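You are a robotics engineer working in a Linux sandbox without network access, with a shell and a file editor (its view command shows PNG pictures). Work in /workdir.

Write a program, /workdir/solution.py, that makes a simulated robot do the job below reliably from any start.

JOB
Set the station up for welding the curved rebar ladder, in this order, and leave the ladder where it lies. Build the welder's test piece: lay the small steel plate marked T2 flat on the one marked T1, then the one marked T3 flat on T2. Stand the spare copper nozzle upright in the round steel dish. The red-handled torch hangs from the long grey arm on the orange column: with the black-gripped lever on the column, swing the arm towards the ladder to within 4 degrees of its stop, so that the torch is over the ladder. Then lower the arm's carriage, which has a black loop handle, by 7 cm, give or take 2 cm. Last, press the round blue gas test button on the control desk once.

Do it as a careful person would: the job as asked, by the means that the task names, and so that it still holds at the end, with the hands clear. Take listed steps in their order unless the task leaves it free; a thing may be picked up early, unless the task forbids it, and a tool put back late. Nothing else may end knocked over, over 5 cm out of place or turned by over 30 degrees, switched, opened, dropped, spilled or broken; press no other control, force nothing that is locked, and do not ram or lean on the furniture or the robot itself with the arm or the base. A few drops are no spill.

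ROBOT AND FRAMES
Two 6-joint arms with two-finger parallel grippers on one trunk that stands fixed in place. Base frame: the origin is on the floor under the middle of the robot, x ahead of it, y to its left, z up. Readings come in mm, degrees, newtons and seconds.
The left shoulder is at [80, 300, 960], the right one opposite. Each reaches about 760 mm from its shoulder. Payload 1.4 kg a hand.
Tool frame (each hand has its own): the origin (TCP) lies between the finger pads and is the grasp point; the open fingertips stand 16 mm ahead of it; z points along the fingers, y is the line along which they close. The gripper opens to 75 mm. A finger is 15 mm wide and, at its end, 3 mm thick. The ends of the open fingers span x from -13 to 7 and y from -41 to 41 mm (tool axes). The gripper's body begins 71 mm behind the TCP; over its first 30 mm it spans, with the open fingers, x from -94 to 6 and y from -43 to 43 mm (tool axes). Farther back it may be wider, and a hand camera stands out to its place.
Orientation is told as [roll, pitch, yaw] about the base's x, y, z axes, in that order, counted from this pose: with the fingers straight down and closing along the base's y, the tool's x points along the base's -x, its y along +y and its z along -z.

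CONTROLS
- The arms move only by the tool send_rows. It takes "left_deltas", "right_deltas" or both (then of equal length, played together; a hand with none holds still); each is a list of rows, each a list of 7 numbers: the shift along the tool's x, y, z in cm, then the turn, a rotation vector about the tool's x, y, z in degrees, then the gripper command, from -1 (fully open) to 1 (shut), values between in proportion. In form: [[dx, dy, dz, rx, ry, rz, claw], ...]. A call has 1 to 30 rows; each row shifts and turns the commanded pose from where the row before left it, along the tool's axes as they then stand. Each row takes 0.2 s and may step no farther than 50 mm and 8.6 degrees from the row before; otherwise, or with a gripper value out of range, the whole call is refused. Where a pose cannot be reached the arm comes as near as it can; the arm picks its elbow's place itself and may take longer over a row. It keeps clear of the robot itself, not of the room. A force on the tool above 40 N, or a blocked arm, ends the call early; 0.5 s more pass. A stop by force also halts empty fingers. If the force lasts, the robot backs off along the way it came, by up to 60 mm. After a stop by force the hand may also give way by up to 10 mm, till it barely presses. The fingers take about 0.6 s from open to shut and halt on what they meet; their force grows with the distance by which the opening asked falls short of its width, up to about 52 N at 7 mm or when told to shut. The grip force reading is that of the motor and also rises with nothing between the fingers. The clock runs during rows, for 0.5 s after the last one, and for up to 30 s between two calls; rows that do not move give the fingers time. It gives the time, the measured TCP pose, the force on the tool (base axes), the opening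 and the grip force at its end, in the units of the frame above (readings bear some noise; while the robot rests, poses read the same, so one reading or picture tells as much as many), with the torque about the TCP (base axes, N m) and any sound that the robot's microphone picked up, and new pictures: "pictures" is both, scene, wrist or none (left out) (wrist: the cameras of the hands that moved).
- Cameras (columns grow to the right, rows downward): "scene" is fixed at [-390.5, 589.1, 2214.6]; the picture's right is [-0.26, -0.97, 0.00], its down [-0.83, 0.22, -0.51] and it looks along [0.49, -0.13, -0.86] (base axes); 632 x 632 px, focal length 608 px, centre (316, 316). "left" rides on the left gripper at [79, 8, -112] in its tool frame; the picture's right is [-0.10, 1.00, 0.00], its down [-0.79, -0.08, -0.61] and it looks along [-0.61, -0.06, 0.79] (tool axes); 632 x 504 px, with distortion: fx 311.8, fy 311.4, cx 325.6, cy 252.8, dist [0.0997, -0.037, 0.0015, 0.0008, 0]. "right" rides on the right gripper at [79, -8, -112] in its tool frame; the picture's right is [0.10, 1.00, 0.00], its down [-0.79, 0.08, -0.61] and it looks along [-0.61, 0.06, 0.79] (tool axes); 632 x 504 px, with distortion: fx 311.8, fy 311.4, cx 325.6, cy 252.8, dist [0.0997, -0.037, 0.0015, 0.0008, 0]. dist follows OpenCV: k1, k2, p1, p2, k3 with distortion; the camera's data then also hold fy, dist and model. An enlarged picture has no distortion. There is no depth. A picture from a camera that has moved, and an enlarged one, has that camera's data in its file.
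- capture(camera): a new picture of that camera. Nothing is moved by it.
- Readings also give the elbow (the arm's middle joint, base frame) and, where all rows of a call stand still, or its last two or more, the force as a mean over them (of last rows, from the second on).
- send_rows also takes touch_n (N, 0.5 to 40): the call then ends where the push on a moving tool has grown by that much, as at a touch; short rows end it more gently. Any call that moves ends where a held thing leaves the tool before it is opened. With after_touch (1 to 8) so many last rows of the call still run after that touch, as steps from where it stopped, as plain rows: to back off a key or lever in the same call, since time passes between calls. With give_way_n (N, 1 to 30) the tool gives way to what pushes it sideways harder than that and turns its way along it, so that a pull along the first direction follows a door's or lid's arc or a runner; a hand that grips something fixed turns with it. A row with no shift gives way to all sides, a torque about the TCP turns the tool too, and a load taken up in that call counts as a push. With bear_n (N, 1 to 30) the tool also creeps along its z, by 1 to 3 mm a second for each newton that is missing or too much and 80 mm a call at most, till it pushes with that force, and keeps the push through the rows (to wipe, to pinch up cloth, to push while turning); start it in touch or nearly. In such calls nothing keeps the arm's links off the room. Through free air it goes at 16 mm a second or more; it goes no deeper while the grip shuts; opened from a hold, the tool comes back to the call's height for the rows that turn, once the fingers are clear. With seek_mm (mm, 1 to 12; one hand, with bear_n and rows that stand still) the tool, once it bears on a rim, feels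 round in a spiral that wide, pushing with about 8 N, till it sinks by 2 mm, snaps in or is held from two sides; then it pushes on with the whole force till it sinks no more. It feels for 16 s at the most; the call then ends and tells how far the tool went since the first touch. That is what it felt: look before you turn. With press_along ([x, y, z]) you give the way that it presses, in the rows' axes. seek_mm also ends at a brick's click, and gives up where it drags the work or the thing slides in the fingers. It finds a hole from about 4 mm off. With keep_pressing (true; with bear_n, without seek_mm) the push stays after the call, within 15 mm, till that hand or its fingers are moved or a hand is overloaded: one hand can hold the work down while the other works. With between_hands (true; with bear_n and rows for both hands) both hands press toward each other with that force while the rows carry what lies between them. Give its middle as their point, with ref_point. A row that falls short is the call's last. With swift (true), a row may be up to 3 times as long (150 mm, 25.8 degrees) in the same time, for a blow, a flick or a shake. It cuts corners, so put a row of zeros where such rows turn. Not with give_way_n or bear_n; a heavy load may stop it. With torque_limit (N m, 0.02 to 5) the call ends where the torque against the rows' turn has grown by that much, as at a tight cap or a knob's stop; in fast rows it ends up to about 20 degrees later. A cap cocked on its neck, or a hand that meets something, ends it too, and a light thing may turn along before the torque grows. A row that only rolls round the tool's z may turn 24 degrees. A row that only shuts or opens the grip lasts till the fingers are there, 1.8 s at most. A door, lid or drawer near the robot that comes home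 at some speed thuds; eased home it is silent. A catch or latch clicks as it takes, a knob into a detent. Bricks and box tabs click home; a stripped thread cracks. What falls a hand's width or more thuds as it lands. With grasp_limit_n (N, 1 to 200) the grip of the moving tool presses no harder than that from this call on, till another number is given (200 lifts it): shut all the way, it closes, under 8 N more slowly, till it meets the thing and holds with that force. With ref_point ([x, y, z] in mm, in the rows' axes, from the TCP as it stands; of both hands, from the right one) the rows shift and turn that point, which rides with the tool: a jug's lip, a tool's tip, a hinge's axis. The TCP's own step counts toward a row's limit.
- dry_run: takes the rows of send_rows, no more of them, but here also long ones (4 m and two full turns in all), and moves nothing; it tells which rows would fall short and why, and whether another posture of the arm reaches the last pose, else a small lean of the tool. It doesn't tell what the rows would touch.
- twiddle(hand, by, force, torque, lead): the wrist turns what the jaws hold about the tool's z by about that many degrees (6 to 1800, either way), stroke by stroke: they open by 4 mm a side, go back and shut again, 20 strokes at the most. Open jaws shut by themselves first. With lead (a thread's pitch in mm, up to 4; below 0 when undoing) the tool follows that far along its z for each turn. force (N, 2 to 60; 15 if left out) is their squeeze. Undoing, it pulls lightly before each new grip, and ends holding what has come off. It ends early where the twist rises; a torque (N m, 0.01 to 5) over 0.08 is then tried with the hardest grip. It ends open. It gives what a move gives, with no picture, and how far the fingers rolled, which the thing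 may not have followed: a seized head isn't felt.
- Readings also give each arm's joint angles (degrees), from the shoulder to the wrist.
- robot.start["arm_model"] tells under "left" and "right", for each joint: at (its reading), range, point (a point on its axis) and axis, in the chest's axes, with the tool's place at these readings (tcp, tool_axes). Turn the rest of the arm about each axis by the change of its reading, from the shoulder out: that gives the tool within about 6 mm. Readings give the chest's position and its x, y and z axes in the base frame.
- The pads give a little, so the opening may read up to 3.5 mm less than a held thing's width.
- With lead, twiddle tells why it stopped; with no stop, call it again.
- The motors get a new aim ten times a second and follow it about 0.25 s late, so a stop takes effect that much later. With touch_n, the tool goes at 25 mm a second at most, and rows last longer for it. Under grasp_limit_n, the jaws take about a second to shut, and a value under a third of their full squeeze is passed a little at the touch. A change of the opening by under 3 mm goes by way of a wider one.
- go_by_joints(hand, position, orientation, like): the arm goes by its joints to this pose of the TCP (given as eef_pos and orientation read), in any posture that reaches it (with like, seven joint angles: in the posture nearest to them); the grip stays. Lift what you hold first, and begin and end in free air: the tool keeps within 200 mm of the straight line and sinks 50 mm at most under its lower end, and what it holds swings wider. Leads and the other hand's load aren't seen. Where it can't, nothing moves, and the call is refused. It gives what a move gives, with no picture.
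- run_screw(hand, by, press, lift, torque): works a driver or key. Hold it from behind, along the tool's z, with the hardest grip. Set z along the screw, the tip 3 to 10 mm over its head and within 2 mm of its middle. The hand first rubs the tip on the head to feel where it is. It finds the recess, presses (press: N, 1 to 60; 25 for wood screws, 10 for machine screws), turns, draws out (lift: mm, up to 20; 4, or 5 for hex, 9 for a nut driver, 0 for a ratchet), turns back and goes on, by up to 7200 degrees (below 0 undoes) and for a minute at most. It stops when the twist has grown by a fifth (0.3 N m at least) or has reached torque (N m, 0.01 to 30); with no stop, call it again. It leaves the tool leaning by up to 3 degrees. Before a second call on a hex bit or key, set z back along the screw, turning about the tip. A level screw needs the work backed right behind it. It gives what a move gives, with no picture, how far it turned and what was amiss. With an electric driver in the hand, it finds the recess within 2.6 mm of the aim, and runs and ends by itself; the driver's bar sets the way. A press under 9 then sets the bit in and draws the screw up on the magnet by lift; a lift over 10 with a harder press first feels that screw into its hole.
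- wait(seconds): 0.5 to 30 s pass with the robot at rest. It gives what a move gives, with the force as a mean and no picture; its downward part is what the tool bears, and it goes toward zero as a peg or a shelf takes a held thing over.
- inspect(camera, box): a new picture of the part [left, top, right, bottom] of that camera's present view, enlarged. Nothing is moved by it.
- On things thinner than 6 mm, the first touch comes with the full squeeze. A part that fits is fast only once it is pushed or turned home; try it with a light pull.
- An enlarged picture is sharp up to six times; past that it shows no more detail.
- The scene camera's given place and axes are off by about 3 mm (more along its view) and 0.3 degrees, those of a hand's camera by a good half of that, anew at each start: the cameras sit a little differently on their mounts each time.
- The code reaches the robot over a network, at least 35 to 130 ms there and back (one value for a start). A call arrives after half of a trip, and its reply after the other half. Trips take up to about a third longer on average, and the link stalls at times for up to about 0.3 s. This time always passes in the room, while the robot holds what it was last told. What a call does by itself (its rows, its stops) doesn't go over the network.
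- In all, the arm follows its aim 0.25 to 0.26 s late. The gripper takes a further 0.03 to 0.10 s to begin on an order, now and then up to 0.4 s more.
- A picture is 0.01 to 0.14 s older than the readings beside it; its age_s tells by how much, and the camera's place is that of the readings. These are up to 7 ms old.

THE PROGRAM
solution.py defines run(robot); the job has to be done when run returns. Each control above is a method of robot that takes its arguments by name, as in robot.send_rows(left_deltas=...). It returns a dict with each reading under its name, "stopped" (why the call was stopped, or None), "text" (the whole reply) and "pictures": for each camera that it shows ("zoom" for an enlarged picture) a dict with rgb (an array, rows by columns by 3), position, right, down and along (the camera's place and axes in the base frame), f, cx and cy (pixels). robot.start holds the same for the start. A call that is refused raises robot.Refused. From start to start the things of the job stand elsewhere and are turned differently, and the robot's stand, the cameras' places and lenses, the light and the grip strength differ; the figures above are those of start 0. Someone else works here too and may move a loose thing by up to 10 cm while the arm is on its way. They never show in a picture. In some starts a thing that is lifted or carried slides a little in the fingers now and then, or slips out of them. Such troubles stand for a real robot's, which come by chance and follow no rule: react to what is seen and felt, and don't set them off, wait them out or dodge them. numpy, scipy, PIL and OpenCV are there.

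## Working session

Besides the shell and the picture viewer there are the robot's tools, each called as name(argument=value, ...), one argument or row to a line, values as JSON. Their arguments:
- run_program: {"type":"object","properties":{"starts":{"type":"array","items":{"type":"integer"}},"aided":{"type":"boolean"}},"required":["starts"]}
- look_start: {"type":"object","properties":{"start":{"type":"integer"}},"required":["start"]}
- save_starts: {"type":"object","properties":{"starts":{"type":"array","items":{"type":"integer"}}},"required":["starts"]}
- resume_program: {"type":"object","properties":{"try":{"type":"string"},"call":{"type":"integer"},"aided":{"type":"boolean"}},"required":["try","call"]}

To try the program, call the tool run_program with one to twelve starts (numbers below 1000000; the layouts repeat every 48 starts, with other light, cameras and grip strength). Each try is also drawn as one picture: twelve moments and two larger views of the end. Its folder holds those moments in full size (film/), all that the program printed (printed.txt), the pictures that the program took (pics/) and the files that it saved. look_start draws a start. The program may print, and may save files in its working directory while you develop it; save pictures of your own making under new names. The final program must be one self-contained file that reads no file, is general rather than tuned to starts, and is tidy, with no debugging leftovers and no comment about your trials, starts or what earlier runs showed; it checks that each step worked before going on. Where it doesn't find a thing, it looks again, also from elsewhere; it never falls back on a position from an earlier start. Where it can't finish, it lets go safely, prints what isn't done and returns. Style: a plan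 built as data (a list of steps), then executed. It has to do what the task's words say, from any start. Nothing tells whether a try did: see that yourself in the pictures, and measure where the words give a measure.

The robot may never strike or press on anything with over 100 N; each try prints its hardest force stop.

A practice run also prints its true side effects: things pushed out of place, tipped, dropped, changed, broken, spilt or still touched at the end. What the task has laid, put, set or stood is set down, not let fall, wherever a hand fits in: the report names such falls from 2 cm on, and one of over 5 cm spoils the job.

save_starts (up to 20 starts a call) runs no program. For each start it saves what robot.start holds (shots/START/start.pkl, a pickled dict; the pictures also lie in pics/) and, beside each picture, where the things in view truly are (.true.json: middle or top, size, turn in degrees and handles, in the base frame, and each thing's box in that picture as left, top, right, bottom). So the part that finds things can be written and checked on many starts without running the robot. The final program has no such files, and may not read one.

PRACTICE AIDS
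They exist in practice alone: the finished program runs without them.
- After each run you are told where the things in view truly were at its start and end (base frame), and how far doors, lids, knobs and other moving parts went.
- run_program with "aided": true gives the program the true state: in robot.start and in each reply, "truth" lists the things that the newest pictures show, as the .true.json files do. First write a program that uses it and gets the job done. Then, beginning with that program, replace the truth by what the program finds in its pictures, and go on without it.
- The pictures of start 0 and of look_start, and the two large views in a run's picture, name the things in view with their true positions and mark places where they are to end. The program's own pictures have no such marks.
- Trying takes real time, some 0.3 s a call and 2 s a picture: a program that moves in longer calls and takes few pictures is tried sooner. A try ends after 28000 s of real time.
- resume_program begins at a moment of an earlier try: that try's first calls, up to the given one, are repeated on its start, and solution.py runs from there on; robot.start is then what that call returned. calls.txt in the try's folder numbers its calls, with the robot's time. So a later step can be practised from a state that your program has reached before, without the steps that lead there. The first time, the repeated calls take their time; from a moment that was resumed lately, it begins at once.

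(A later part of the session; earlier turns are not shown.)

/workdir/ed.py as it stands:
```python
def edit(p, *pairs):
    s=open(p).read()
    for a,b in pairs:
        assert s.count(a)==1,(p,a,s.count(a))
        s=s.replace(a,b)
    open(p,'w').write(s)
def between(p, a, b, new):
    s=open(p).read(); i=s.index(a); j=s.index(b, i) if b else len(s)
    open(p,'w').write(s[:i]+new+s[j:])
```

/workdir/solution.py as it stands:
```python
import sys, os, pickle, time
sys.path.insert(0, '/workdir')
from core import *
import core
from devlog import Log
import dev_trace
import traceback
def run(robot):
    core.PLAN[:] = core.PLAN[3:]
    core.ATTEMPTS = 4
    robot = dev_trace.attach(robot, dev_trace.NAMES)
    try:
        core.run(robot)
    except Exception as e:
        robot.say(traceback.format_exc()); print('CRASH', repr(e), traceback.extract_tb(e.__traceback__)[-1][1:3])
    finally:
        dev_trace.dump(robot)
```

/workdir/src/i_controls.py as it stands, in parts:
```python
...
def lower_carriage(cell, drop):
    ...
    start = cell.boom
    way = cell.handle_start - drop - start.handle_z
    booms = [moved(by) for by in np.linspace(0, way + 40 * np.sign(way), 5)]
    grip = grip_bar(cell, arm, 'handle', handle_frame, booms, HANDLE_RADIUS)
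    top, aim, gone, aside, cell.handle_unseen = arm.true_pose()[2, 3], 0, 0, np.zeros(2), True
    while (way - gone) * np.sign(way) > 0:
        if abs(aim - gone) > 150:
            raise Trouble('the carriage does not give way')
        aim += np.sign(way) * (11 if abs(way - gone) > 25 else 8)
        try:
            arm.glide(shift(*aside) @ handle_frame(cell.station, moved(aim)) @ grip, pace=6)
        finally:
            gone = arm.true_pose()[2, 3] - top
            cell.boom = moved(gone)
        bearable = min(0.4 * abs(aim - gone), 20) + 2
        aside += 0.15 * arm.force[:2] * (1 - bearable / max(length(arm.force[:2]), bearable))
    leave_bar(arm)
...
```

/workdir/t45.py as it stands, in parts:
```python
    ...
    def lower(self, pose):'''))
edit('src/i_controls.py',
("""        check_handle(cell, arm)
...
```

```bash
cd /workdir; for r in runs/039*; do awk '/^lower_carriage/{f=1} f' $r/log.txt | awk '/} grip_bar/{f=1;next} /recover|see_boom/{f=0} f' | sed 's/left joints allow.*//' | paste - - | sed 's/w=.*stop=None//; s/glide(left//; s/pace=6) -> None//; s/t=[0-9.]* left//' | cut -c1-150 | head -22 ; echo; done
```

```text
#72  rows=2 pos=[695.4, 128.6, 1250.2] F=[13.0, -3.2, 6.1]   	  <691.1 135.4 1245.0 y-76 t75.5>  off[-2.0,-1.1,11.4] 
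#73  rows=2 pos=[695.0, 127.4, 1249.3] F=[12.1, -2.3, 7.8]   	  <692.2 135.1 1234.0 y-76 t75.5>  off[-3.8,-2.0,21.4] 
#74  rows=2 pos=[694.8, 127.1, 1246.6] F=[21.8, -5.5, 9.0]   	  <692.5 135.0 1223.0 y-76 t75.5>  off[-4.4,-2.3,29.6] 
#75  rows=2 pos=[694.9, 127.3, 1238.8] F=[22.2, -5.0, 13.0]   	  <693.8 134.7 1212.0 y-76 t75.5>  off[-5.5,-1.8,32.7] 
#76  rows=2 pos=[694.8, 127.2, 1232.4] F=[24.5, -5.3, 13.3]   	  <695.0 134.4 1201.0 y-76 t75.5>  off[-6.7,-1.5,37.3] 
#77  rows=2 pos=[695.1, 127.0, 1225.4] F=[20.0, -5.0, 13.4]   	  <696.2 134.2 1190.0 y-76 t75.5>  off[-7.6,-1.4,41.2] 
#78  rows=2 pos=[694.9, 126.8, 1217.3] F=[20.0, -4.8, 14.2]   	  <696.6 134.1 1179.0 y-76 t75.5>  off[-8.0,-1.5,44.1] 
#79  rows=2 pos=[695.1, 126.7, 1208.9] F=[21.2, -4.1, 15.8]   	  <696.8 134.0 1168.0 y-76 t75.5>  off[-7.9,-1.5,46.6] 
#80  rows=2 pos=[694.9, 126.6, 1202.5] F=[20.8, -4.0, 14.0]   	  <697.0 134.0 1157.0 y-76 t75.5>  off[-8.3,-1.4,51.1] 
#81  rows=2 pos=[695.1, 126.7, 1196.1] F=[20.7, -3.4, 15.0]   	  <697.0 134.0 1149.0 y-76 t75.5>  off[-8.0,-1.4,52.7] 
#82  rows=2 pos=[695.0, 126.5, 1189.6] F=[21.9, -4.6, 15.5]   	  <697.0 134.0 1141.0 y-76 t75.5>  off[-8.1,-1.5,54.2] 
#83  rows=2 pos=[694.8, 126.7, 1185.5] F=[21.5, -4.5, 15.9]   	  <697.0 134.0 1133.0 y-76 t75.5>  off[-8.3,-1.3,58.0] 
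#84  rows=2 pos=[694.9, 126.2, 1179.4] F=[20.4, -3.9, 14.9]   	  <697.0 134.0 1125.0 y-76 t75.5>  off[-8.2,-1.7,59.8] 
#85  rows=7 pos=[695.0, 126.9, 1181.8] F=[6.5, -2.0, -0.2]   
#87  rows=5 pos=[647.5, 118.4, 1152.9] F=[6.2, -2.5, -1.6]   	  <638.8 124.3 1166.6 y-78 t67.8> ) -> None off[3.8,-0.9,-8.5] 

#69  rows=3 pos=[244.5, 762.6, 1262.0] F=[1.3, 3.6, 4.9]   	  <239.9 768.3 1241.0 y163 t90.0>  off[0.8,-0.7,12.0] 
#70  rows=2 pos=[243.0, 762.8, 1261.5] F=[5.8, 7.4, 5.4]   	  <239.9 768.3 1230.0 y163 t90.0>  off[-0.8,-0.6,22.6] 
#71  rows=2 pos=[242.6, 762.6, 1260.6] F=[4.9, 10.3, 6.8]   	  <239.9 768.3 1219.0 y163 t90.0>  off[-1.3,-1.0,32.7] 
#72  rows=2 pos=[243.1, 762.6, 1259.9] F=[4.0, 8.8, 6.8]   	  <239.9 768.3 1208.0 y163 t90.0>  off[-0.9,-1.1,43.2] 
#73  rows=2 pos=[243.2, 762.2, 1259.2] F=[5.3, 11.9, 9.5]   	  <239.9 768.3 1197.0 y163 t90.0>  off[-0.9,-1.7,53.6] 
#74  rows=2 pos=[243.5, 762.3, 1258.2] F=[4.6, 14.1, 12.3]   	  <239.9 768.3 1186.0 y163 t90.0>  off[-0.7,-1.7,63.7] 
#75  rows=2 pos=[243.1, 762.0, 1256.7] F=[7.3, 18.7, 14.0]   	  <239.9 768.3 1175.0 y163 t90.0>  off[-1.1,-2.2,73.4] 
#76  rows=2 pos=[243.0, 762.1, 1249.6] F=[6.0, 19.4, 12.9]   	  <239.9 768.3 1164.0 y163 t90.0>  off[-1.3,-2.3,77.4] 
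#77  rows=2 pos=[242.9, 762.3, 1241.4] F=[5.6, 17.8, 12.4]   	  <239.9 768.3 1153.0 y163 t90.0>  off[-1.4,-2.4,80.3] 
#78  rows=2 pos=[242.6, 762.5, 1233.3] F=[5.6, 16.8, 13.4]   	  <239.9 768.3 1142.0 y163 t90.0>  off[-1.7,-2.5,83.4] 
#79  rows=2 pos=[242.8, 762.6, 1225.2] F=[4.8, 17.8, 13.3]   	  <239.9 768.3 1131.0 y163 t90.0>  off[-1.6,-2.7,86.4] 
#80  rows=2 pos=[242.6, 762.9, 1217.9] F=[4.9, 18.5, 14.0]   	  <239.9 768.3 1120.0 y163 t90.0>  off[-1.8,-2.6,90.3] 
#81  rows=2 pos=[242.5, 763.2, 1211.8] F=[3.9, 14.0, 15.2]   	  <239.9 768.3 1109.0 y163 t90.0>  off[-2.0,-2.5,95.4] 
#82  rows=2 pos=[242.3, 763.3, 1205.4] F=[3.7, 15.9, 14.6]   	  <239.9 768.3 1101.0 y163 t90.0>  off[-2.2,-2.6,97.1] 
#83  rows=2 pos=[242.3, 763.3, 1199.8] F=[4.2, 14.8, 14.7]   	  <239.9 768.3 1093.0 y163 t90.0>  off[-2.2,-2.8,99.7] 
#84  rows=2 pos=[242.1, 763.1, 1192.9] F=[3.5, 16.8, 14.1]   	  <239.9 768.3 1085.0 y163 t90.0>  off[-2.4,-3.2,101.0] 
#85  rows=2 pos=[242.1, 763.3, 1185.9] F=[4.2, 14.3, 14.4]   	  <239.9 768.3 1077.0 y163 t90.0>  off[-2.4,-3.2,102.1] 
#86  rows=10 pos=[241.7, 763.0, 1193.5] F=[1.7, 1.6, 2.1]   
#88  rows=5 pos=[222.9, 716.1, 1174.2] F=[2.1, 4.0, 0.2]   	  <219.4 715.9 1168.8 y161 t71.0> ) -> None off[-1.3,1.5,-0.1] 

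#79  rows=3 pos=[738.1, 237.5, 1247.3] F=[20.8, -2.5, 7.7]   	  <732.5 254.5 1240.8 y-77 t75.5>  off[-2.3,-0.5,12.7] 
#80  rows=2 pos=[738.3, 235.1, 1246.5] F=[14.6, -0.6, 7.6]   	  <734.7 254.2 1229.8 y-77 t75.5>  off[-4.8,-2.6,22.8] 
#81  rows=2 pos=[738.3, 237.1, 1243.1] F=[29.0, -2.5, 12.5]   	  <735.4 254.2 1218.8 y-77 t75.5>  off[-5.7,-0.5,30.4] 
#82  rows=2 pos=[738.5, 235.4, 1240.5] F=[20.7, -2.2, 12.9]   	  <737.7 254.0 1207.8 y-77 t75.5>  off[-8.0,-2.0,38.7] 
#83  rows=2 pos=[738.6, 235.8, 1232.8] F=[18.8, -1.3, 11.2]   	  <738.3 253.9 1196.8 y-77 t75.5>  off[-8.8,-1.5,42.0] 
#84  rows=2 pos=[738.9, 235.6, 1224.3] F=[16.4, -0.9, 11.4]   	  <738.4 253.9 1185.8 y-77 t75.5>  off[-8.8,-1.6,44.5] 
#85  rows=2 pos=[738.3, 235.6, 1216.6] F=[21.7, -2.1, 12.9]   	  <738.4 253.9 1174.8 y-77 t75.5>  off[-9.6,-1.6,47.8] 
#86  rows=2 pos=[738.6, 235.5, 1209.2] F=[22.1, -3.1, 13.2]   	  <738.7 253.9 1163.8 y-77 t75.5>  off[-9.7,-1.6,51.4] 
#87  rows=2 pos=[738.6, 235.3, 1201.7] F=[20.8, -1.9, 12.7]   	  <738.7 253.9 1152.8 y-77 t75.5>  off[-10.0,-1.8,54.9] 
#88  rows=2 pos=[738.7, 235.2, 1198.0] F=[20.2, -3.0, 13.6]   	  <738.7 253.9 1144.8 y-77 t75.5>  off[-10.0,-1.9,59.1] 
#89  rows=2 pos=[738.8, 234.3, 1191.6] F=[14.4, -1.3, 12.9]   	  <738.7 253.9 1136.8 y-77 t75.5>  off[-10.1,-2.7,60.7] 
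#90  rows=2 pos=[738.3, 234.5, 1187.2] F=[25.7, -2.0, 14.6]   	  <738.7 253.9 1128.8 y-77 t75.5>  off[-10.7,-2.5,64.3] 
#91  rows=2 pos=[738.9, 234.8, 1182.3] F=[18.9, -1.5, 14.8]   	  <739.3 253.8 1120.8 y-77 t75.5>  off[-10.8,-2.2,67.4] 
#92  rows=2 pos=[739.1, 233.8, 1178.3] F=[18.0, -1.1, 14.1]   	  <739.3 253.8 1112.8 y-77 t75.5>  off[-10.8,-3.1,71.4] 
#93  rows=2 pos=[738.6, 233.8, 1172.8] F=[19.8, -2.1, 14.8]   	  <739.3 253.8 1104.8 y-77 t75.5>  off[-11.5,-3.1,73.9] 
#94  rows=8 pos=[739.3, 236.4, 1174.8] F=[-5.1, 0.7, 0.2]   
#96  rows=5 pos=[693.8, 227.5, 1144.4] F=[6.6, 0.4, -0.4]   	  <679.1 242.5 1158.5 y-76 t66.3> ) -> None off[3.5,1.7,-7.3] 
```

```bash
cd /workdir && python3 - <<'E'
from ed import edit
edit('src/i_controls.py',
("aim += np.sign(way) * (11 if abs(way - gone) > 25 else 8)","aim += 9 * np.sign(way)"))
E
./build.sh; python3 lint.py solution.py; wc solution.py; awk 'length>120' solution.py | head; sed -n '/^def lower_carriage/,/^def is_lowered/p' solution.py; head -20 solution.py
```

```text
 2003 12069 98398 solution.py
def lower_carriage(cell, drop):
    """Pull the carriage by its handle until it has come down by `drop`, giving way to strong sideways force."""
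    arm = cell.arm_near(place_of(cell.station))
    if cell.handle_unseen:
        check_handle(cell, arm)
        if is_lowered(cell, drop):
            return

    def moved(by):
        return start._replace(handle_z=start.handle_z + by)

    start = cell.boom
    way = cell.handle_start - drop - start.handle_z
    booms = [moved(by) for by in np.linspace(0, way + 40 * np.sign(way), 5)]
    grip = grip_bar(cell, arm, 'handle', handle_frame, booms, HANDLE_RADIUS)
    top, aim, gone, aside, cell.handle_unseen = arm.true_pose()[2, 3], 0, 0, np.zeros(2), True
    while (way - gone) * np.sign(way) > 0:
        if abs(aim - gone) > 150:
            raise Trouble('the carriage does not give way')
        aim += 9 * np.sign(way)
        try:
            arm.glide(shift(*aside) @ handle_frame(cell.station, moved(aim)) @ grip, pace=6)
        finally:
            gone = arm.true_pose()[2, 3] - top
            cell.boom = moved(gone)
        bearable = min(0.4 * abs(aim - gone), 20) + 2
        aside += 0.15 * arm.force[:2] * (1 - bearable / max(length(arm.force[:2]), bearable))
    leave_bar(arm)
    check_handle(cell, arm)


def is_lowered(cell, drop):
"""Set the rebar welding station up: test piece, nozzle, torch arm and gas test.

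The scene camera finds the station and the loose things, and maps the marks on the table and the desk.
Each picture from a hand's camera is located by those marks, which calibrates that arm as it goes.
PLAN, at the end, lists the steps; each has an action and a test of whether its outcome holds.

Lengths are in mm, angles in degrees, and poses are 4x4 matrices in the base frame.
"""
import contextlib
import copy
import itertools
from collections import namedtuple

import cv2
import numpy as np
from scipy import ndimage
from scipy.optimize import least_squares, lsq_linear, minimize
from scipy.spatial.transform import Rotation
```

run_program(
  starts=[42,43,44,45,46,47],
)

```text
start 42: the program ran to its end; ended at 470 s after 244 calls; force stops 0; side effects: none; picture: runs/040_start42/film.png
truly, at the start (base frame, mm): steel test coupon middle [420.0, -532.0, 905.0], turned 15.0 degrees; steel test coupon middle [353.0, -470.0, 905.0], turned -45.0 degrees; steel test coupon middle [223.0, -599.0, 905.0], turned 67.0 degrees; copper gas nozzle middle [15.0, -818.0, 936.0], turned -168.0 degrees; steel parts dish middle [109.0, -706.0, 921.0], turned 44.0 degrees; torch swing lever middle [867.0, 197.0, 1192.0], turned to 25.0 degrees (shut 0.0, open 32.0); torch lift carriage middle [840.0, 162.0, 1257.0], slid to 90.0 (shut -8.0, open 100.0); gas test button middle [525.0, 217.0, 930.0], slid to -0.0 (shut 0.0, open 5.0); curved rebar ladder middle [707.0, -1407.0, 913.0], turned 135.0 degrees; return button middle [395.0, 347.0, 930.0], slid to -0.0 (shut 0.0, open 5.0); bend button middle [460.0, 282.0, 930.0], slid to -0.0 (shut 0.0, open 5.0); ribbed cross bar middle [289.0, -677.0, 904.0], turned -133.0 degrees; ribbed cross bar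 middle [319.0, -689.0, 904.0], turned -134.0 degrees; welder switch middle [459.0, 411.0, 938.0], turned to 0.0 degrees (shut 0.0, open 76.0); emergency stop button middle [269.0, 481.0, 960.0], slid to 0.0 (shut 0.0, open 7.0); current dial middle [524.0, 346.0, 941.0], turned to 0.0 degrees (shut 0.0, open 240.0)
truly, at the end (base frame, mm): steel test coupon middle [355.0, -473.0, 915.0], turned -44.0 degrees; steel test coupon middle [353.0, -470.0, 905.0], turned -45.0 degrees; steel test coupon middle [354.0, -474.0, 925.0], turned 135.0 degrees; copper gas nozzle middle [110.0, -711.0, 951.0], turned -155.0 degrees; steel parts dish middle [109.0, -706.0, 921.0], turned 44.0 degrees; torch swing lever middle [865.0, 200.0, 1192.0], turned to 0.0 degrees (shut 0.0, open 32.0); torch lift carriage middle [826.0, 179.0, 1185.0], slid to 17.8 (shut -8.0, open 100.0); gas test button middle [525.0, 217.0, 930.0], slid to -0.0 (shut 0.0, open 5.0); curved rebar ladder middle [707.0, -1407.0, 913.0], turned 135.0 degrees; emergency stop button middle [269.0, 481.0, 960.0], slid to 0.0 (shut 0.0, open 7.0); main switch middle [394.0, 476.0, 938.0], turned to 0.0 degrees (shut 0.0, open 76.0); return button middle [395.0, 347.0, 930.0], slid to -0.0 (shut 0.0, open 5.0); welder switch middle [459.0, 411.0, 938.0], turned to 0.0 degrees (shut 0.0, open 76.0); bend button middle [460.0, 282.0, 930.0], slid to -0.0 (shut 0.0, open 5.0); ribbed cross bar middle [289.0, -677.0, 904.0], turned -133.0 degrees; ribbed cross bar middle [319.0, -689.0, 904.0], turned -134.0 degrees
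truly, parts that move: torch swing lever turns from 0 (shut) to 32 (open) degrees: 25 at the start, -0 to 25 on the way, 0 at the end; torch lift carriage slides from -8 (shut) to 100 (open) mm: 90 at the start, 17.8 to 90 on the way, 17.8 at the end; gas test button slides from 0 (shut) to 5 (open) mm: -0 at the start, -0 to 5 on the way, -0 at the end; return button slides from 0 (shut) to 5 (open) mm: -0 at the start, -0 to -0 on the way, -0 at the end; bend button slides from 0 (shut) to 5 (open) mm: -0 at the start, -0 to -0 on the way, -0 at the end; welder switch turns from 0 (shut) to 76 (open) degrees: 0 at the start, 0 to 0 on the way, 0 at the end; emergency stop button slides from 0 (shut) to 7 (open) mm: 0 at the start, 0 to 0 on the way, 0 at the end; current dial turns from 0 (shut) to 240 (open) degrees: 0 at the start, 0 to 0 on the way, 0 at the end

start 43: the program ran to its end; ended at 470 s after 241 calls; force stops 0; side effects: none; picture: runs/040_start43/film.png
truly, at the start (base frame, mm): steel test coupon middle [732.0, 247.0, 905.0], turned -62.0 degrees; steel test coupon middle [599.0, 55.0, 905.0], turned -142.0 degrees; steel test coupon middle [683.0, -182.0, 905.0], turned -50.0 degrees; copper gas nozzle middle [628.0, -532.0, 936.0], turned 173.0 degrees; steel parts dish middle [769.0, -338.0, 921.0], turned -161.0 degrees; torch swing lever middle [473.0, 852.0, 1192.0], turned to 25.0 degrees (shut 0.0, open 32.0); torch lift carriage middle [479.0, 809.0, 1257.0], slid to 90.0 (shut -8.0, open 100.0); gas test button middle [218.0, 625.0, 930.0], slid to -0.0 (shut 0.0, open 5.0); curved rebar ladder middle [1495.0, -395.0, 913.0], turned 180.0 degrees; weld button middle [310.0, 625.0, 930.0], slid to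 -0.0 (shut 0.0, open 5.0); wire brush middle [805.0, 360.0, 920.0], turned -87.0 degrees; bend button middle [126.0, 625.0, 930.0], slid to -0.0 (shut 0.0, open 5.0); pusher valve knob middle [310.0, 715.0, 938.0], turned to 0.0 degrees (shut 0.0, open 76.0); ribbed cross bar middle [795.0, -94.0, 904.0], turned -88.0 degrees
truly, at the end (base frame, mm): steel test coupon middle [602.0, 56.0, 915.0], turned 19.0 degrees; steel test coupon middle [599.0, 55.0, 905.0], turned -142.0 degrees; steel test coupon middle [602.0, 54.0, 925.0], turned -41.0 degrees; copper gas nozzle middle [772.0, -338.0, 951.0], turned 173.0 degrees; steel parts dish middle [769.0, -338.0, 921.0], turned -161.0 degrees; torch swing lever middle [470.0, 853.0, 1192.0], turned to 0.0 degrees (shut 0.0, open 32.0); torch lift carriage middle [457.0, 811.0, 1185.0], slid to 18.1 (shut -8.0, open 100.0); gas test button middle [218.0, 625.0, 930.0], slid to -0.0 (shut 0.0, open 5.0); curved rebar ladder middle [1495.0, -395.0, 913.0], turned 180.0 degrees; weld button middle [310.0, 625.0, 930.0], slid to -0.0 (shut 0.0, open 5.0); pusher valve knob middle [310.0, 715.0, 938.0], turned to 0.0 degrees (shut 0.0, open 76.0); bend button middle [126.0, 625.0, 930.0], slid to -0.0 (shut 0.0, open 5.0); clamp valve knob middle [218.0, 715.0, 938.0], turned to 0.0 degrees (shut 0.0, open 76.0); current dial middle [126.0, 715.0, 941.0], turned to 0.0 degrees (shut 0.0, open 240.0); return button middle [34.0, 625.0, 930.0], slid to -0.0 (shut 0.0, open 5.0); welder switch middle [34.0, 715.0, 938.0], turned to 0.0 degrees (shut 0.0, open 76.0)
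truly, parts that move: torch swing lever turns from 0 (shut) to 32 (open) degrees: 25 at the start, -0 to 25 on the way, 0 at the end; torch lift carriage slides from -8 (shut) to 100 (open) mm: 90 at the start, 18.1 to 90 on the way, 18.1 at the end; gas test button slides from 0 (shut) to 5 (open) mm: -0 at the start, -0 to 5 on the way, -0 at the end; weld button slides from 0 (shut) to 5 (open) mm: -0 at the start, -0 to -0 on the way, -0 at the end; bend button slides from 0 (shut) to 5 (open) mm: -0 at the start, -0 to -0 on the way, -0 at the end; pusher valve knob turns from 0 (shut) to 76 (open) degrees: 0 at the start, 0 to 0 on the way, 0 at the end; return button slides from 0 (shut) to 5 (open) mm: -0 at the start, -0 to -0 on the way, -0 at the end; clamp valve knob turns from 0 (shut) to 76 (open) degrees: 0 at the start, 0 to 0 on the way, 0 at the end

start 44: the program ran to its end; ended at 461 s after 233 calls; force stops 0; side effects: none; picture: runs/040_start44/film.png
truly, at the start (base frame, mm): steel test coupon middle [646.0, 150.0, 905.0], turned 136.0 degrees; steel test coupon middle [482.0, 40.0, 905.0], turned -100.0 degrees; steel test coupon middle [567.0, -67.0, 905.0], turned 102.0 degrees; copper gas nozzle middle [679.0, -355.0, 936.0], turned -114.0 degrees; steel parts dish middle [524.0, -238.0, 921.0], turned 153.0 degrees; torch swing lever middle [273.0, 952.0, 1192.0], turned to 25.0 degrees (shut 0.0, open 32.0); torch lift carriage middle [279.0, 909.0, 1257.0], slid to 90.0 (shut -8.0, open 100.0); gas test button middle [18.0, 725.0, 930.0], slid to -0.0 (shut 0.0, open 5.0); curved rebar ladder middle [1295.0, -295.0, 913.0], turned 180.0 degrees; wire brush middle [605.0, 460.0, 920.0], turned -87.0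 degrees; spanner middle [665.0, 390.0, 904.0], turned -96.0 degrees
truly, at the end (base frame, mm): steel test coupon middle [483.0, 37.0, 915.0], turned 80.0 degrees; steel test coupon middle [482.0, 40.0, 905.0], turned -100.0 degrees; steel test coupon middle [481.0, 42.0, 925.0], turned 79.0 degrees; copper gas nozzle middle [532.0, -238.0, 951.0], turned -103.0 degrees; steel parts dish middle [524.0, -238.0, 921.0], turned 153.0 degrees; torch swing lever middle [270.0, 953.0, 1192.0], turned to 0.0 degrees (shut 0.0, open 32.0); torch lift carriage middle [257.0, 911.0, 1189.0], slid to 22.2 (shut -8.0, open 100.0); gas test button middle [18.0, 725.0, 930.0], slid to -0.0 (shut 0.0, open 5.0); curved rebar ladder middle [1295.0, -295.0, 913.0], turned 180.0 degrees; weld button middle [110.0, 725.0, 930.0], slid to -0.0 (shut 0.0, open 5.0); wire brush middle [605.0, 460.0, 920.0], turned -87.0 degrees; pusher valve knob middle [110.0, 815.0, 938.0], turned to 0.0 degrees (shut 0.0, open 76.0); spanner middle [665.0, 390.0, 904.0], turned -96.0 degrees; torch arm middle [336.0, 852.0, 1274.0], slid to 100.0 (shut 0.0, open 220.0); clamp valve knob middle [18.0, 815.0, 938.0], turned to 0.0 degrees (shut 0.0, open 76.0)
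truly, parts that move: torch swing lever turns from 0 (shut) to 32 (open) degrees: 25 at the start, -0 to 25 on the way, 0 at the end; torch lift carriage slides from -8 (shut) to 100 (open) mm: 90 at the start, 22.2 to 90 on the way, 22.2 at the end; gas test button slides from 0 (shut) to 5 (open) mm: -0 at the start, -0 to 5 on the way, -0 at the end; weld button slides from 0 (shut) to 5 (open) mm: -0 at the start, -0 to -0 on the way, -0 at the end; pusher valve knob turns from 0 (shut) to 76 (open) degrees: 0 at the start, 0 to 0 on the way, 0 at the end; clamp valve knob turns from 0 (shut) to 76 (open) degrees: 0 at the start, 0 to 0 on the way, 0 at the end; near outer centring finger slides from 0 (shut) to 170 (open) mm: 0 at the start, 0 to 0 on the way, 0 at the end; bend button slides from 0 (shut) to 5 (open) mm: -0 at the start, -0 to -0 on the way, -0 at the end

start 45: the program ran to its end; ended at 408 s after 226 calls; force stops 0; side effects: none; picture: runs/040_start45/film.png
truly, at the start (base frame, mm): steel test coupon middle [692.0, -117.0, 905.0], turned -111.0 degrees; steel test coupon middle [590.0, -87.0, 905.0], turned 122.0 degrees; steel test coupon middle [627.0, -239.0, 905.0], turned 90.0 degrees; copper gas nozzle middle [639.0, -514.0, 936.0], turned 52.0 degrees; steel parts dish middle [613.0, -392.0, 921.0], turned 96.0 degrees; torch swing lever middle [473.0, 852.0, 1192.0], turned to 25.0 degrees (shut 0.0, open 32.0); torch lift carriage middle [479.0, 809.0, 1257.0], slid to 90.0 (shut -8.0, open 100.0); gas test button middle [218.0, 625.0, 930.0], slid to -0.0 (shut 0.0, open 5.0); curved rebar ladder middle [1495.0, -395.0, 913.0], turned 180.0 degrees; weld button middle [310.0, 625.0, 930.0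], slid to -0.0 (shut 0.0, open 5.0); ribbed cross bar middle [795.0, -225.0, 904.0], turned -88.0 degrees; wire brush middle [805.0, 360.0, 920.0], turned -87.0 degrees; bend button middle [126.0, 625.0, 930.0], slid to -0.0 (shut 0.0, open 5.0); pusher valve knob middle [310.0, 715.0, 938.0], turned to 0.0 degrees (shut 0.0, open 76.0); ribbed cross bar middle [825.0, -213.0, 904.0], turned -89.0 degrees
truly, at the end (base frame, mm): steel test coupon middle [596.0, -87.0, 915.0], turned -59.0 degrees; steel test coupon middle [590.0, -87.0, 905.0], turned 122.0 degrees; steel test coupon middle [597.0, -86.0, 925.0], turned 121.0 degrees; copper gas nozzle middle [620.0, -393.0, 951.0], turned 32.0 degrees; steel parts dish middle [613.0, -392.0, 921.0], turned 96.0 degrees; torch swing lever middle [470.0, 853.0, 1192.0], turned to 0.0 degrees (shut 0.0, open 32.0); torch lift carriage middle [457.0, 811.0, 1188.0], slid to 20.4 (shut -8.0, open 100.0); gas test button middle [218.0, 625.0, 930.0], slid to -0.0 (shut 0.0, open 5.0); curved rebar ladder middle [1495.0, -395.0, 913.0], turned 180.0 degrees; weld button middle [310.0, 625.0, 930.0], slid to -0.0 (shut 0.0, open 5.0); pusher valve knob middle [310.0, 715.0, 938.0], turned to 0.0 degrees (shut 0.0, open 76.0); bend button middle [126.0, 625.0, 930.0], slid to -0.0 (shut 0.0, open 5.0); clamp valve knob middle [218.0, 715.0, 938.0], turned to 0.0 degrees (shut 0.0, open 76.0); current dial middle [126.0, 715.0, 941.0], turned to 0.0 degrees (shut 0.0, open 240.0); return button middle [34.0, 625.0, 930.0], slid to -0.0 (shut 0.0, open 5.0); welder switch middle [34.0, 715.0, 938.0], turned to 0.0 degrees (shut 0.0, open 76.0)
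truly, parts that move: torch swing lever turns from 0 (shut) to 32 (open) degrees: 25 at the start, -0 to 25 on the way, 0 at the end; torch lift carriage slides from -8 (shut) to 100 (open) mm: 90 at the start, 20.4 to 90 on the way, 20.4 at the end; gas test button slides from 0 (shut) to 5 (open) mm: -0 at the start, -0 to 5 on the way, -0 at the end; weld button slides from 0 (shut) to 5 (open) mm: -0 at the start, -0 to -0 on the way, -0 at the end; bend button slides from 0 (shut) to 5 (open) mm: -0 at the start, -0 to -0 on the way, -0 at the end; pusher valve knob turns from 0 (shut) to 76 (open) degrees: 0 at the start, 0 to 0 on the way, 0 at the end; return button slides from 0 (shut) to 5 (open) mm: -0 at the start, -0 to -0 on the way, -0 at the end; clamp valve knob turns from 0 (shut) to 76 (open) degrees: 0 at the start, 0 to 0 on the way, 0 at the end

start 46: the program ran to its end; ended at 434 s after 222 calls; force stops 0; side effects: none; picture: runs/040_start46/film.png
truly, at the start (base frame, mm): steel test coupon middle [681.0, 154.0, 905.0], turned -23.0 degrees; steel test coupon middle [557.0, -116.0, 905.0], turned 111.0 degrees; steel test coupon middle [649.0, -161.0, 905.0], turned 129.0 degrees; copper gas nozzle middle [750.0, -464.0, 936.0], turned -128.0 degrees; steel parts dish middle [619.0, -319.0, 921.0], turned 73.0 degrees; torch swing lever middle [473.0, 852.0, 1192.0], turned to 25.0 degrees (shut 0.0, open 32.0); torch lift carriage middle [479.0, 809.0, 1257.0], slid to 90.0 (shut -8.0, open 100.0); gas test button middle [218.0, 625.0, 930.0], slid to -0.0 (shut 0.0, open 5.0); curved rebar ladder middle [1495.0, -395.0, 913.0], turned 180.0 degrees; weld button middle [310.0, 625.0, 930.0], slid to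 -0.0 (shut 0.0, open 5.0); ribbed cross bar middle [736.0, -174.0, 904.0], turned -88.0 degrees; ribbed cross bar middle [766.0, -162.0, 904.0], turned -89.0 degrees; wire brush middle [805.0, 360.0, 920.0], turned -87.0 degrees; bend button middle [126.0, 625.0, 930.0], slid to -0.0 (shut 0.0, open 5.0); ribbed cross bar middle [796.0, -150.0, 904.0], turned -91.0 degrees
truly, at the end (base frame, mm): steel test coupon middle [558.0, -116.0, 915.0], turned -69.0 degrees; steel test coupon middle [557.0, -116.0, 905.0], turned 111.0 degrees; steel test coupon middle [564.0, -114.0, 925.0], turned 111.0 degrees; copper gas nozzle middle [620.0, -317.0, 951.0], turned -114.0 degrees; steel parts dish middle [619.0, -319.0, 921.0], turned 73.0 degrees; torch swing lever middle [470.0, 853.0, 1192.0], turned to 0.0 degrees (shut 0.0, open 32.0); torch lift carriage middle [457.0, 810.0, 1186.0], slid to 18.8 (shut -8.0, open 100.0); gas test button middle [218.0, 625.0, 930.0], slid to -0.0 (shut 0.0, open 5.0); curved rebar ladder middle [1495.0, -395.0, 913.0], turned 180.0 degrees; bend button middle [126.0, 625.0, 930.0], slid to -0.0 (shut 0.0, open 5.0); weld button middle [310.0, 625.0, 930.0], slid to -0.0 (shut 0.0, open 5.0); return button middle [34.0, 625.0, 930.0], slid to -0.0 (shut 0.0, open 5.0); clamp valve knob middle [218.0, 715.0, 938.0], turned to 0.0 degrees (shut 0.0, open 76.0); current dial middle [126.0, 715.0, 941.0], turned to 0.0 degrees (shut 0.0, open 240.0); pusher valve knob middle [310.0, 715.0, 938.0], turned to 0.0 degrees (shut 0.0, open 76.0); welder switch middle [34.0, 715.0, 938.0], turned to 0.0 degrees (shut 0.0, open 76.0)
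truly, parts that move: torch swing lever turns from 0 (shut) to 32 (open) degrees: 25 at the start, -0 to 25 on the way, 0 at the end; torch lift carriage slides from -8 (shut) to 100 (open) mm: 90 at the start, 18.8 to 90 on the way, 18.8 at the end; gas test button slides from 0 (shut) to 5 (open) mm: -0 at the start, -0 to 5 on the way, -0 at the end; weld button slides from 0 (shut) to 5 (open) mm: -0 at the start, -0 to -0 on the way, -0 at the end; bend button slides from 0 (shut) to 5 (open) mm: -0 at the start, -0 to -0 on the way, -0 at the end; return button slides from 0 (shut) to 5 (open) mm: -0 at the start, -0 to -0 on the way, -0 at the end; clamp valve knob turns from 0 (shut) to 76 (open) degrees: 0 at the start, 0 to 0 on the way, 0 at the end; current dial turns from 0 (shut) to 240 (open) degrees: 0 at the start, 0 to 0 on the way, 0 at the end

start 47: the program ran to its end; ended at 472 s after 265 calls; force stops 0; side effects: none; picture: runs/040_start47/film.png
truly, at the start (base frame, mm): steel test coupon middle [552.0, -387.0, 905.0], turned 139.0 degrees; steel test coupon middle [524.0, -575.0, 905.0], turned 136.0 degrees; steel test coupon middle [413.0, -628.0, 905.0], turned 102.0 degrees; copper gas nozzle middle [128.0, -868.0, 936.0], turned -126.0 degrees; steel parts dish middle [177.0, -725.0, 921.0], turned -60.0 degrees; torch swing lever middle [902.0, 303.0, 1192.0], turned to 25.0 degrees (shut 0.0, open 32.0); torch lift carriage middle [875.0, 268.0, 1257.0], slid to 90.0 (shut -8.0, open 100.0); curved rebar ladder middle [742.0, -1301.0, 913.0], turned 135.0 degrees; bend button middle [496.0, 388.0, 930.0], slid to -0.0 (shut 0.0, open 5.0); current dial middle [559.0, 452.0, 941.0], turned to 0.0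 degrees (shut 0.0, open 240.0); clamp valve knob middle [624.0, 387.0, 938.0], turned to 0.0 degrees (shut 0.0, open 76.0); pusher valve knob middle [689.0, 322.0, 938.0], turned to 0.0 degrees (shut 0.0, open 76.0); ribbed cross bar middle [470.0, -716.0, 904.0], turned -133.0 degrees; ribbed cross bar middle [499.0, -728.0, 904.0], turned -134.0 degrees; ribbed cross bar middle [529.0, -741.0, 904.0], turned -136.0 degrees
truly, at the end (base frame, mm): steel test coupon middle [525.0, -574.0, 915.0], turned 136.0 degrees; steel test coupon middle [524.0, -575.0, 905.0], turned 136.0 degrees; steel test coupon middle [526.0, -575.0, 925.0], turned 135.0 degrees; copper gas nozzle middle [178.0, -729.0, 951.0], turned -116.0 degrees; steel parts dish middle [177.0, -725.0, 921.0], turned -60.0 degrees; torch swing lever middle [900.0, 306.0, 1192.0], turned to 0.0 degrees (shut 0.0, open 32.0); torch lift carriage middle [861.0, 285.0, 1185.0], slid to 17.4 (shut -8.0, open 100.0); gas test button middle [561.0, 323.0, 930.0], slid to -0.0 (shut 0.0, open 5.0); curved rebar ladder middle [742.0, -1301.0, 913.0], turned 135.0 degrees; emergency stop button middle [304.0, 587.0, 960.0], slid to 0.0 (shut 0.0, open 7.0); return button middle [431.0, 453.0, 930.0], slid to -0.0 (shut 0.0, open 5.0); main switch middle [429.0, 582.0, 938.0], turned to 0.0 degrees (shut 0.0, open 76.0); ammeter needle middle [440.0, 619.0, 988.0], turned to -0.0 degrees (shut 0.0, open 270.0); bend button middle [496.0, 388.0, 930.0], slid to -0.0 (shut 0.0, open 5.0); welder switch middle [494.0, 517.0, 938.0], turned to 0.0 degrees (shut 0.0, open 76.0); current dial middle [559.0, 452.0, 941.0], turned to 0.0 degrees (shut 0.0, open 240.0)
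truly, parts that move: torch swing lever turns from 0 (shut) to 32 (open) degrees: 25 at the start, -0 to 25 on the way, 0 at the end; torch lift carriage slides from -8 (shut) to 100 (open) mm: 90 at the start, 17.4 to 90 on the way, 17.4 at the end; bend button slides from 0 (shut) to 5 (open) mm: -0 at the start, -0 to -0 on the way, -0 at the end; current dial turns from 0 (shut) to 240 (open) degrees: 0 at the start, 0 to 0 on the way, 0 at the end; clamp valve knob turns from 0 (shut) to 76 (open) degrees: 0 at the start, 0 to 0 on the way, 0 at the end; pusher valve knob turns from 0 (shut) to 76 (open) degrees: 0 at the start, 0 to 0 on the way, 0 at the end; gas test button slides from 0 (shut) to 5 (open) mm: -0 at the start, -0 to 5 on the way, -0 at the end; return button slides from 0 (shut) to 5 (open) mm: -0 at the start, -0 to -0 on the way, -0 at the end
```

```bash
cd /workdir && cp solution.py fallback_solution.py && rm -rf src_v3 && cp -r src src_v3 && for r in runs/040*; do echo $r: $(cat $r/printed.txt); done
```

```text
runs/040_start42:
runs/040_start43:
runs/040_start44:
runs/040_start45:
runs/040_start46:
runs/040_start47:
```

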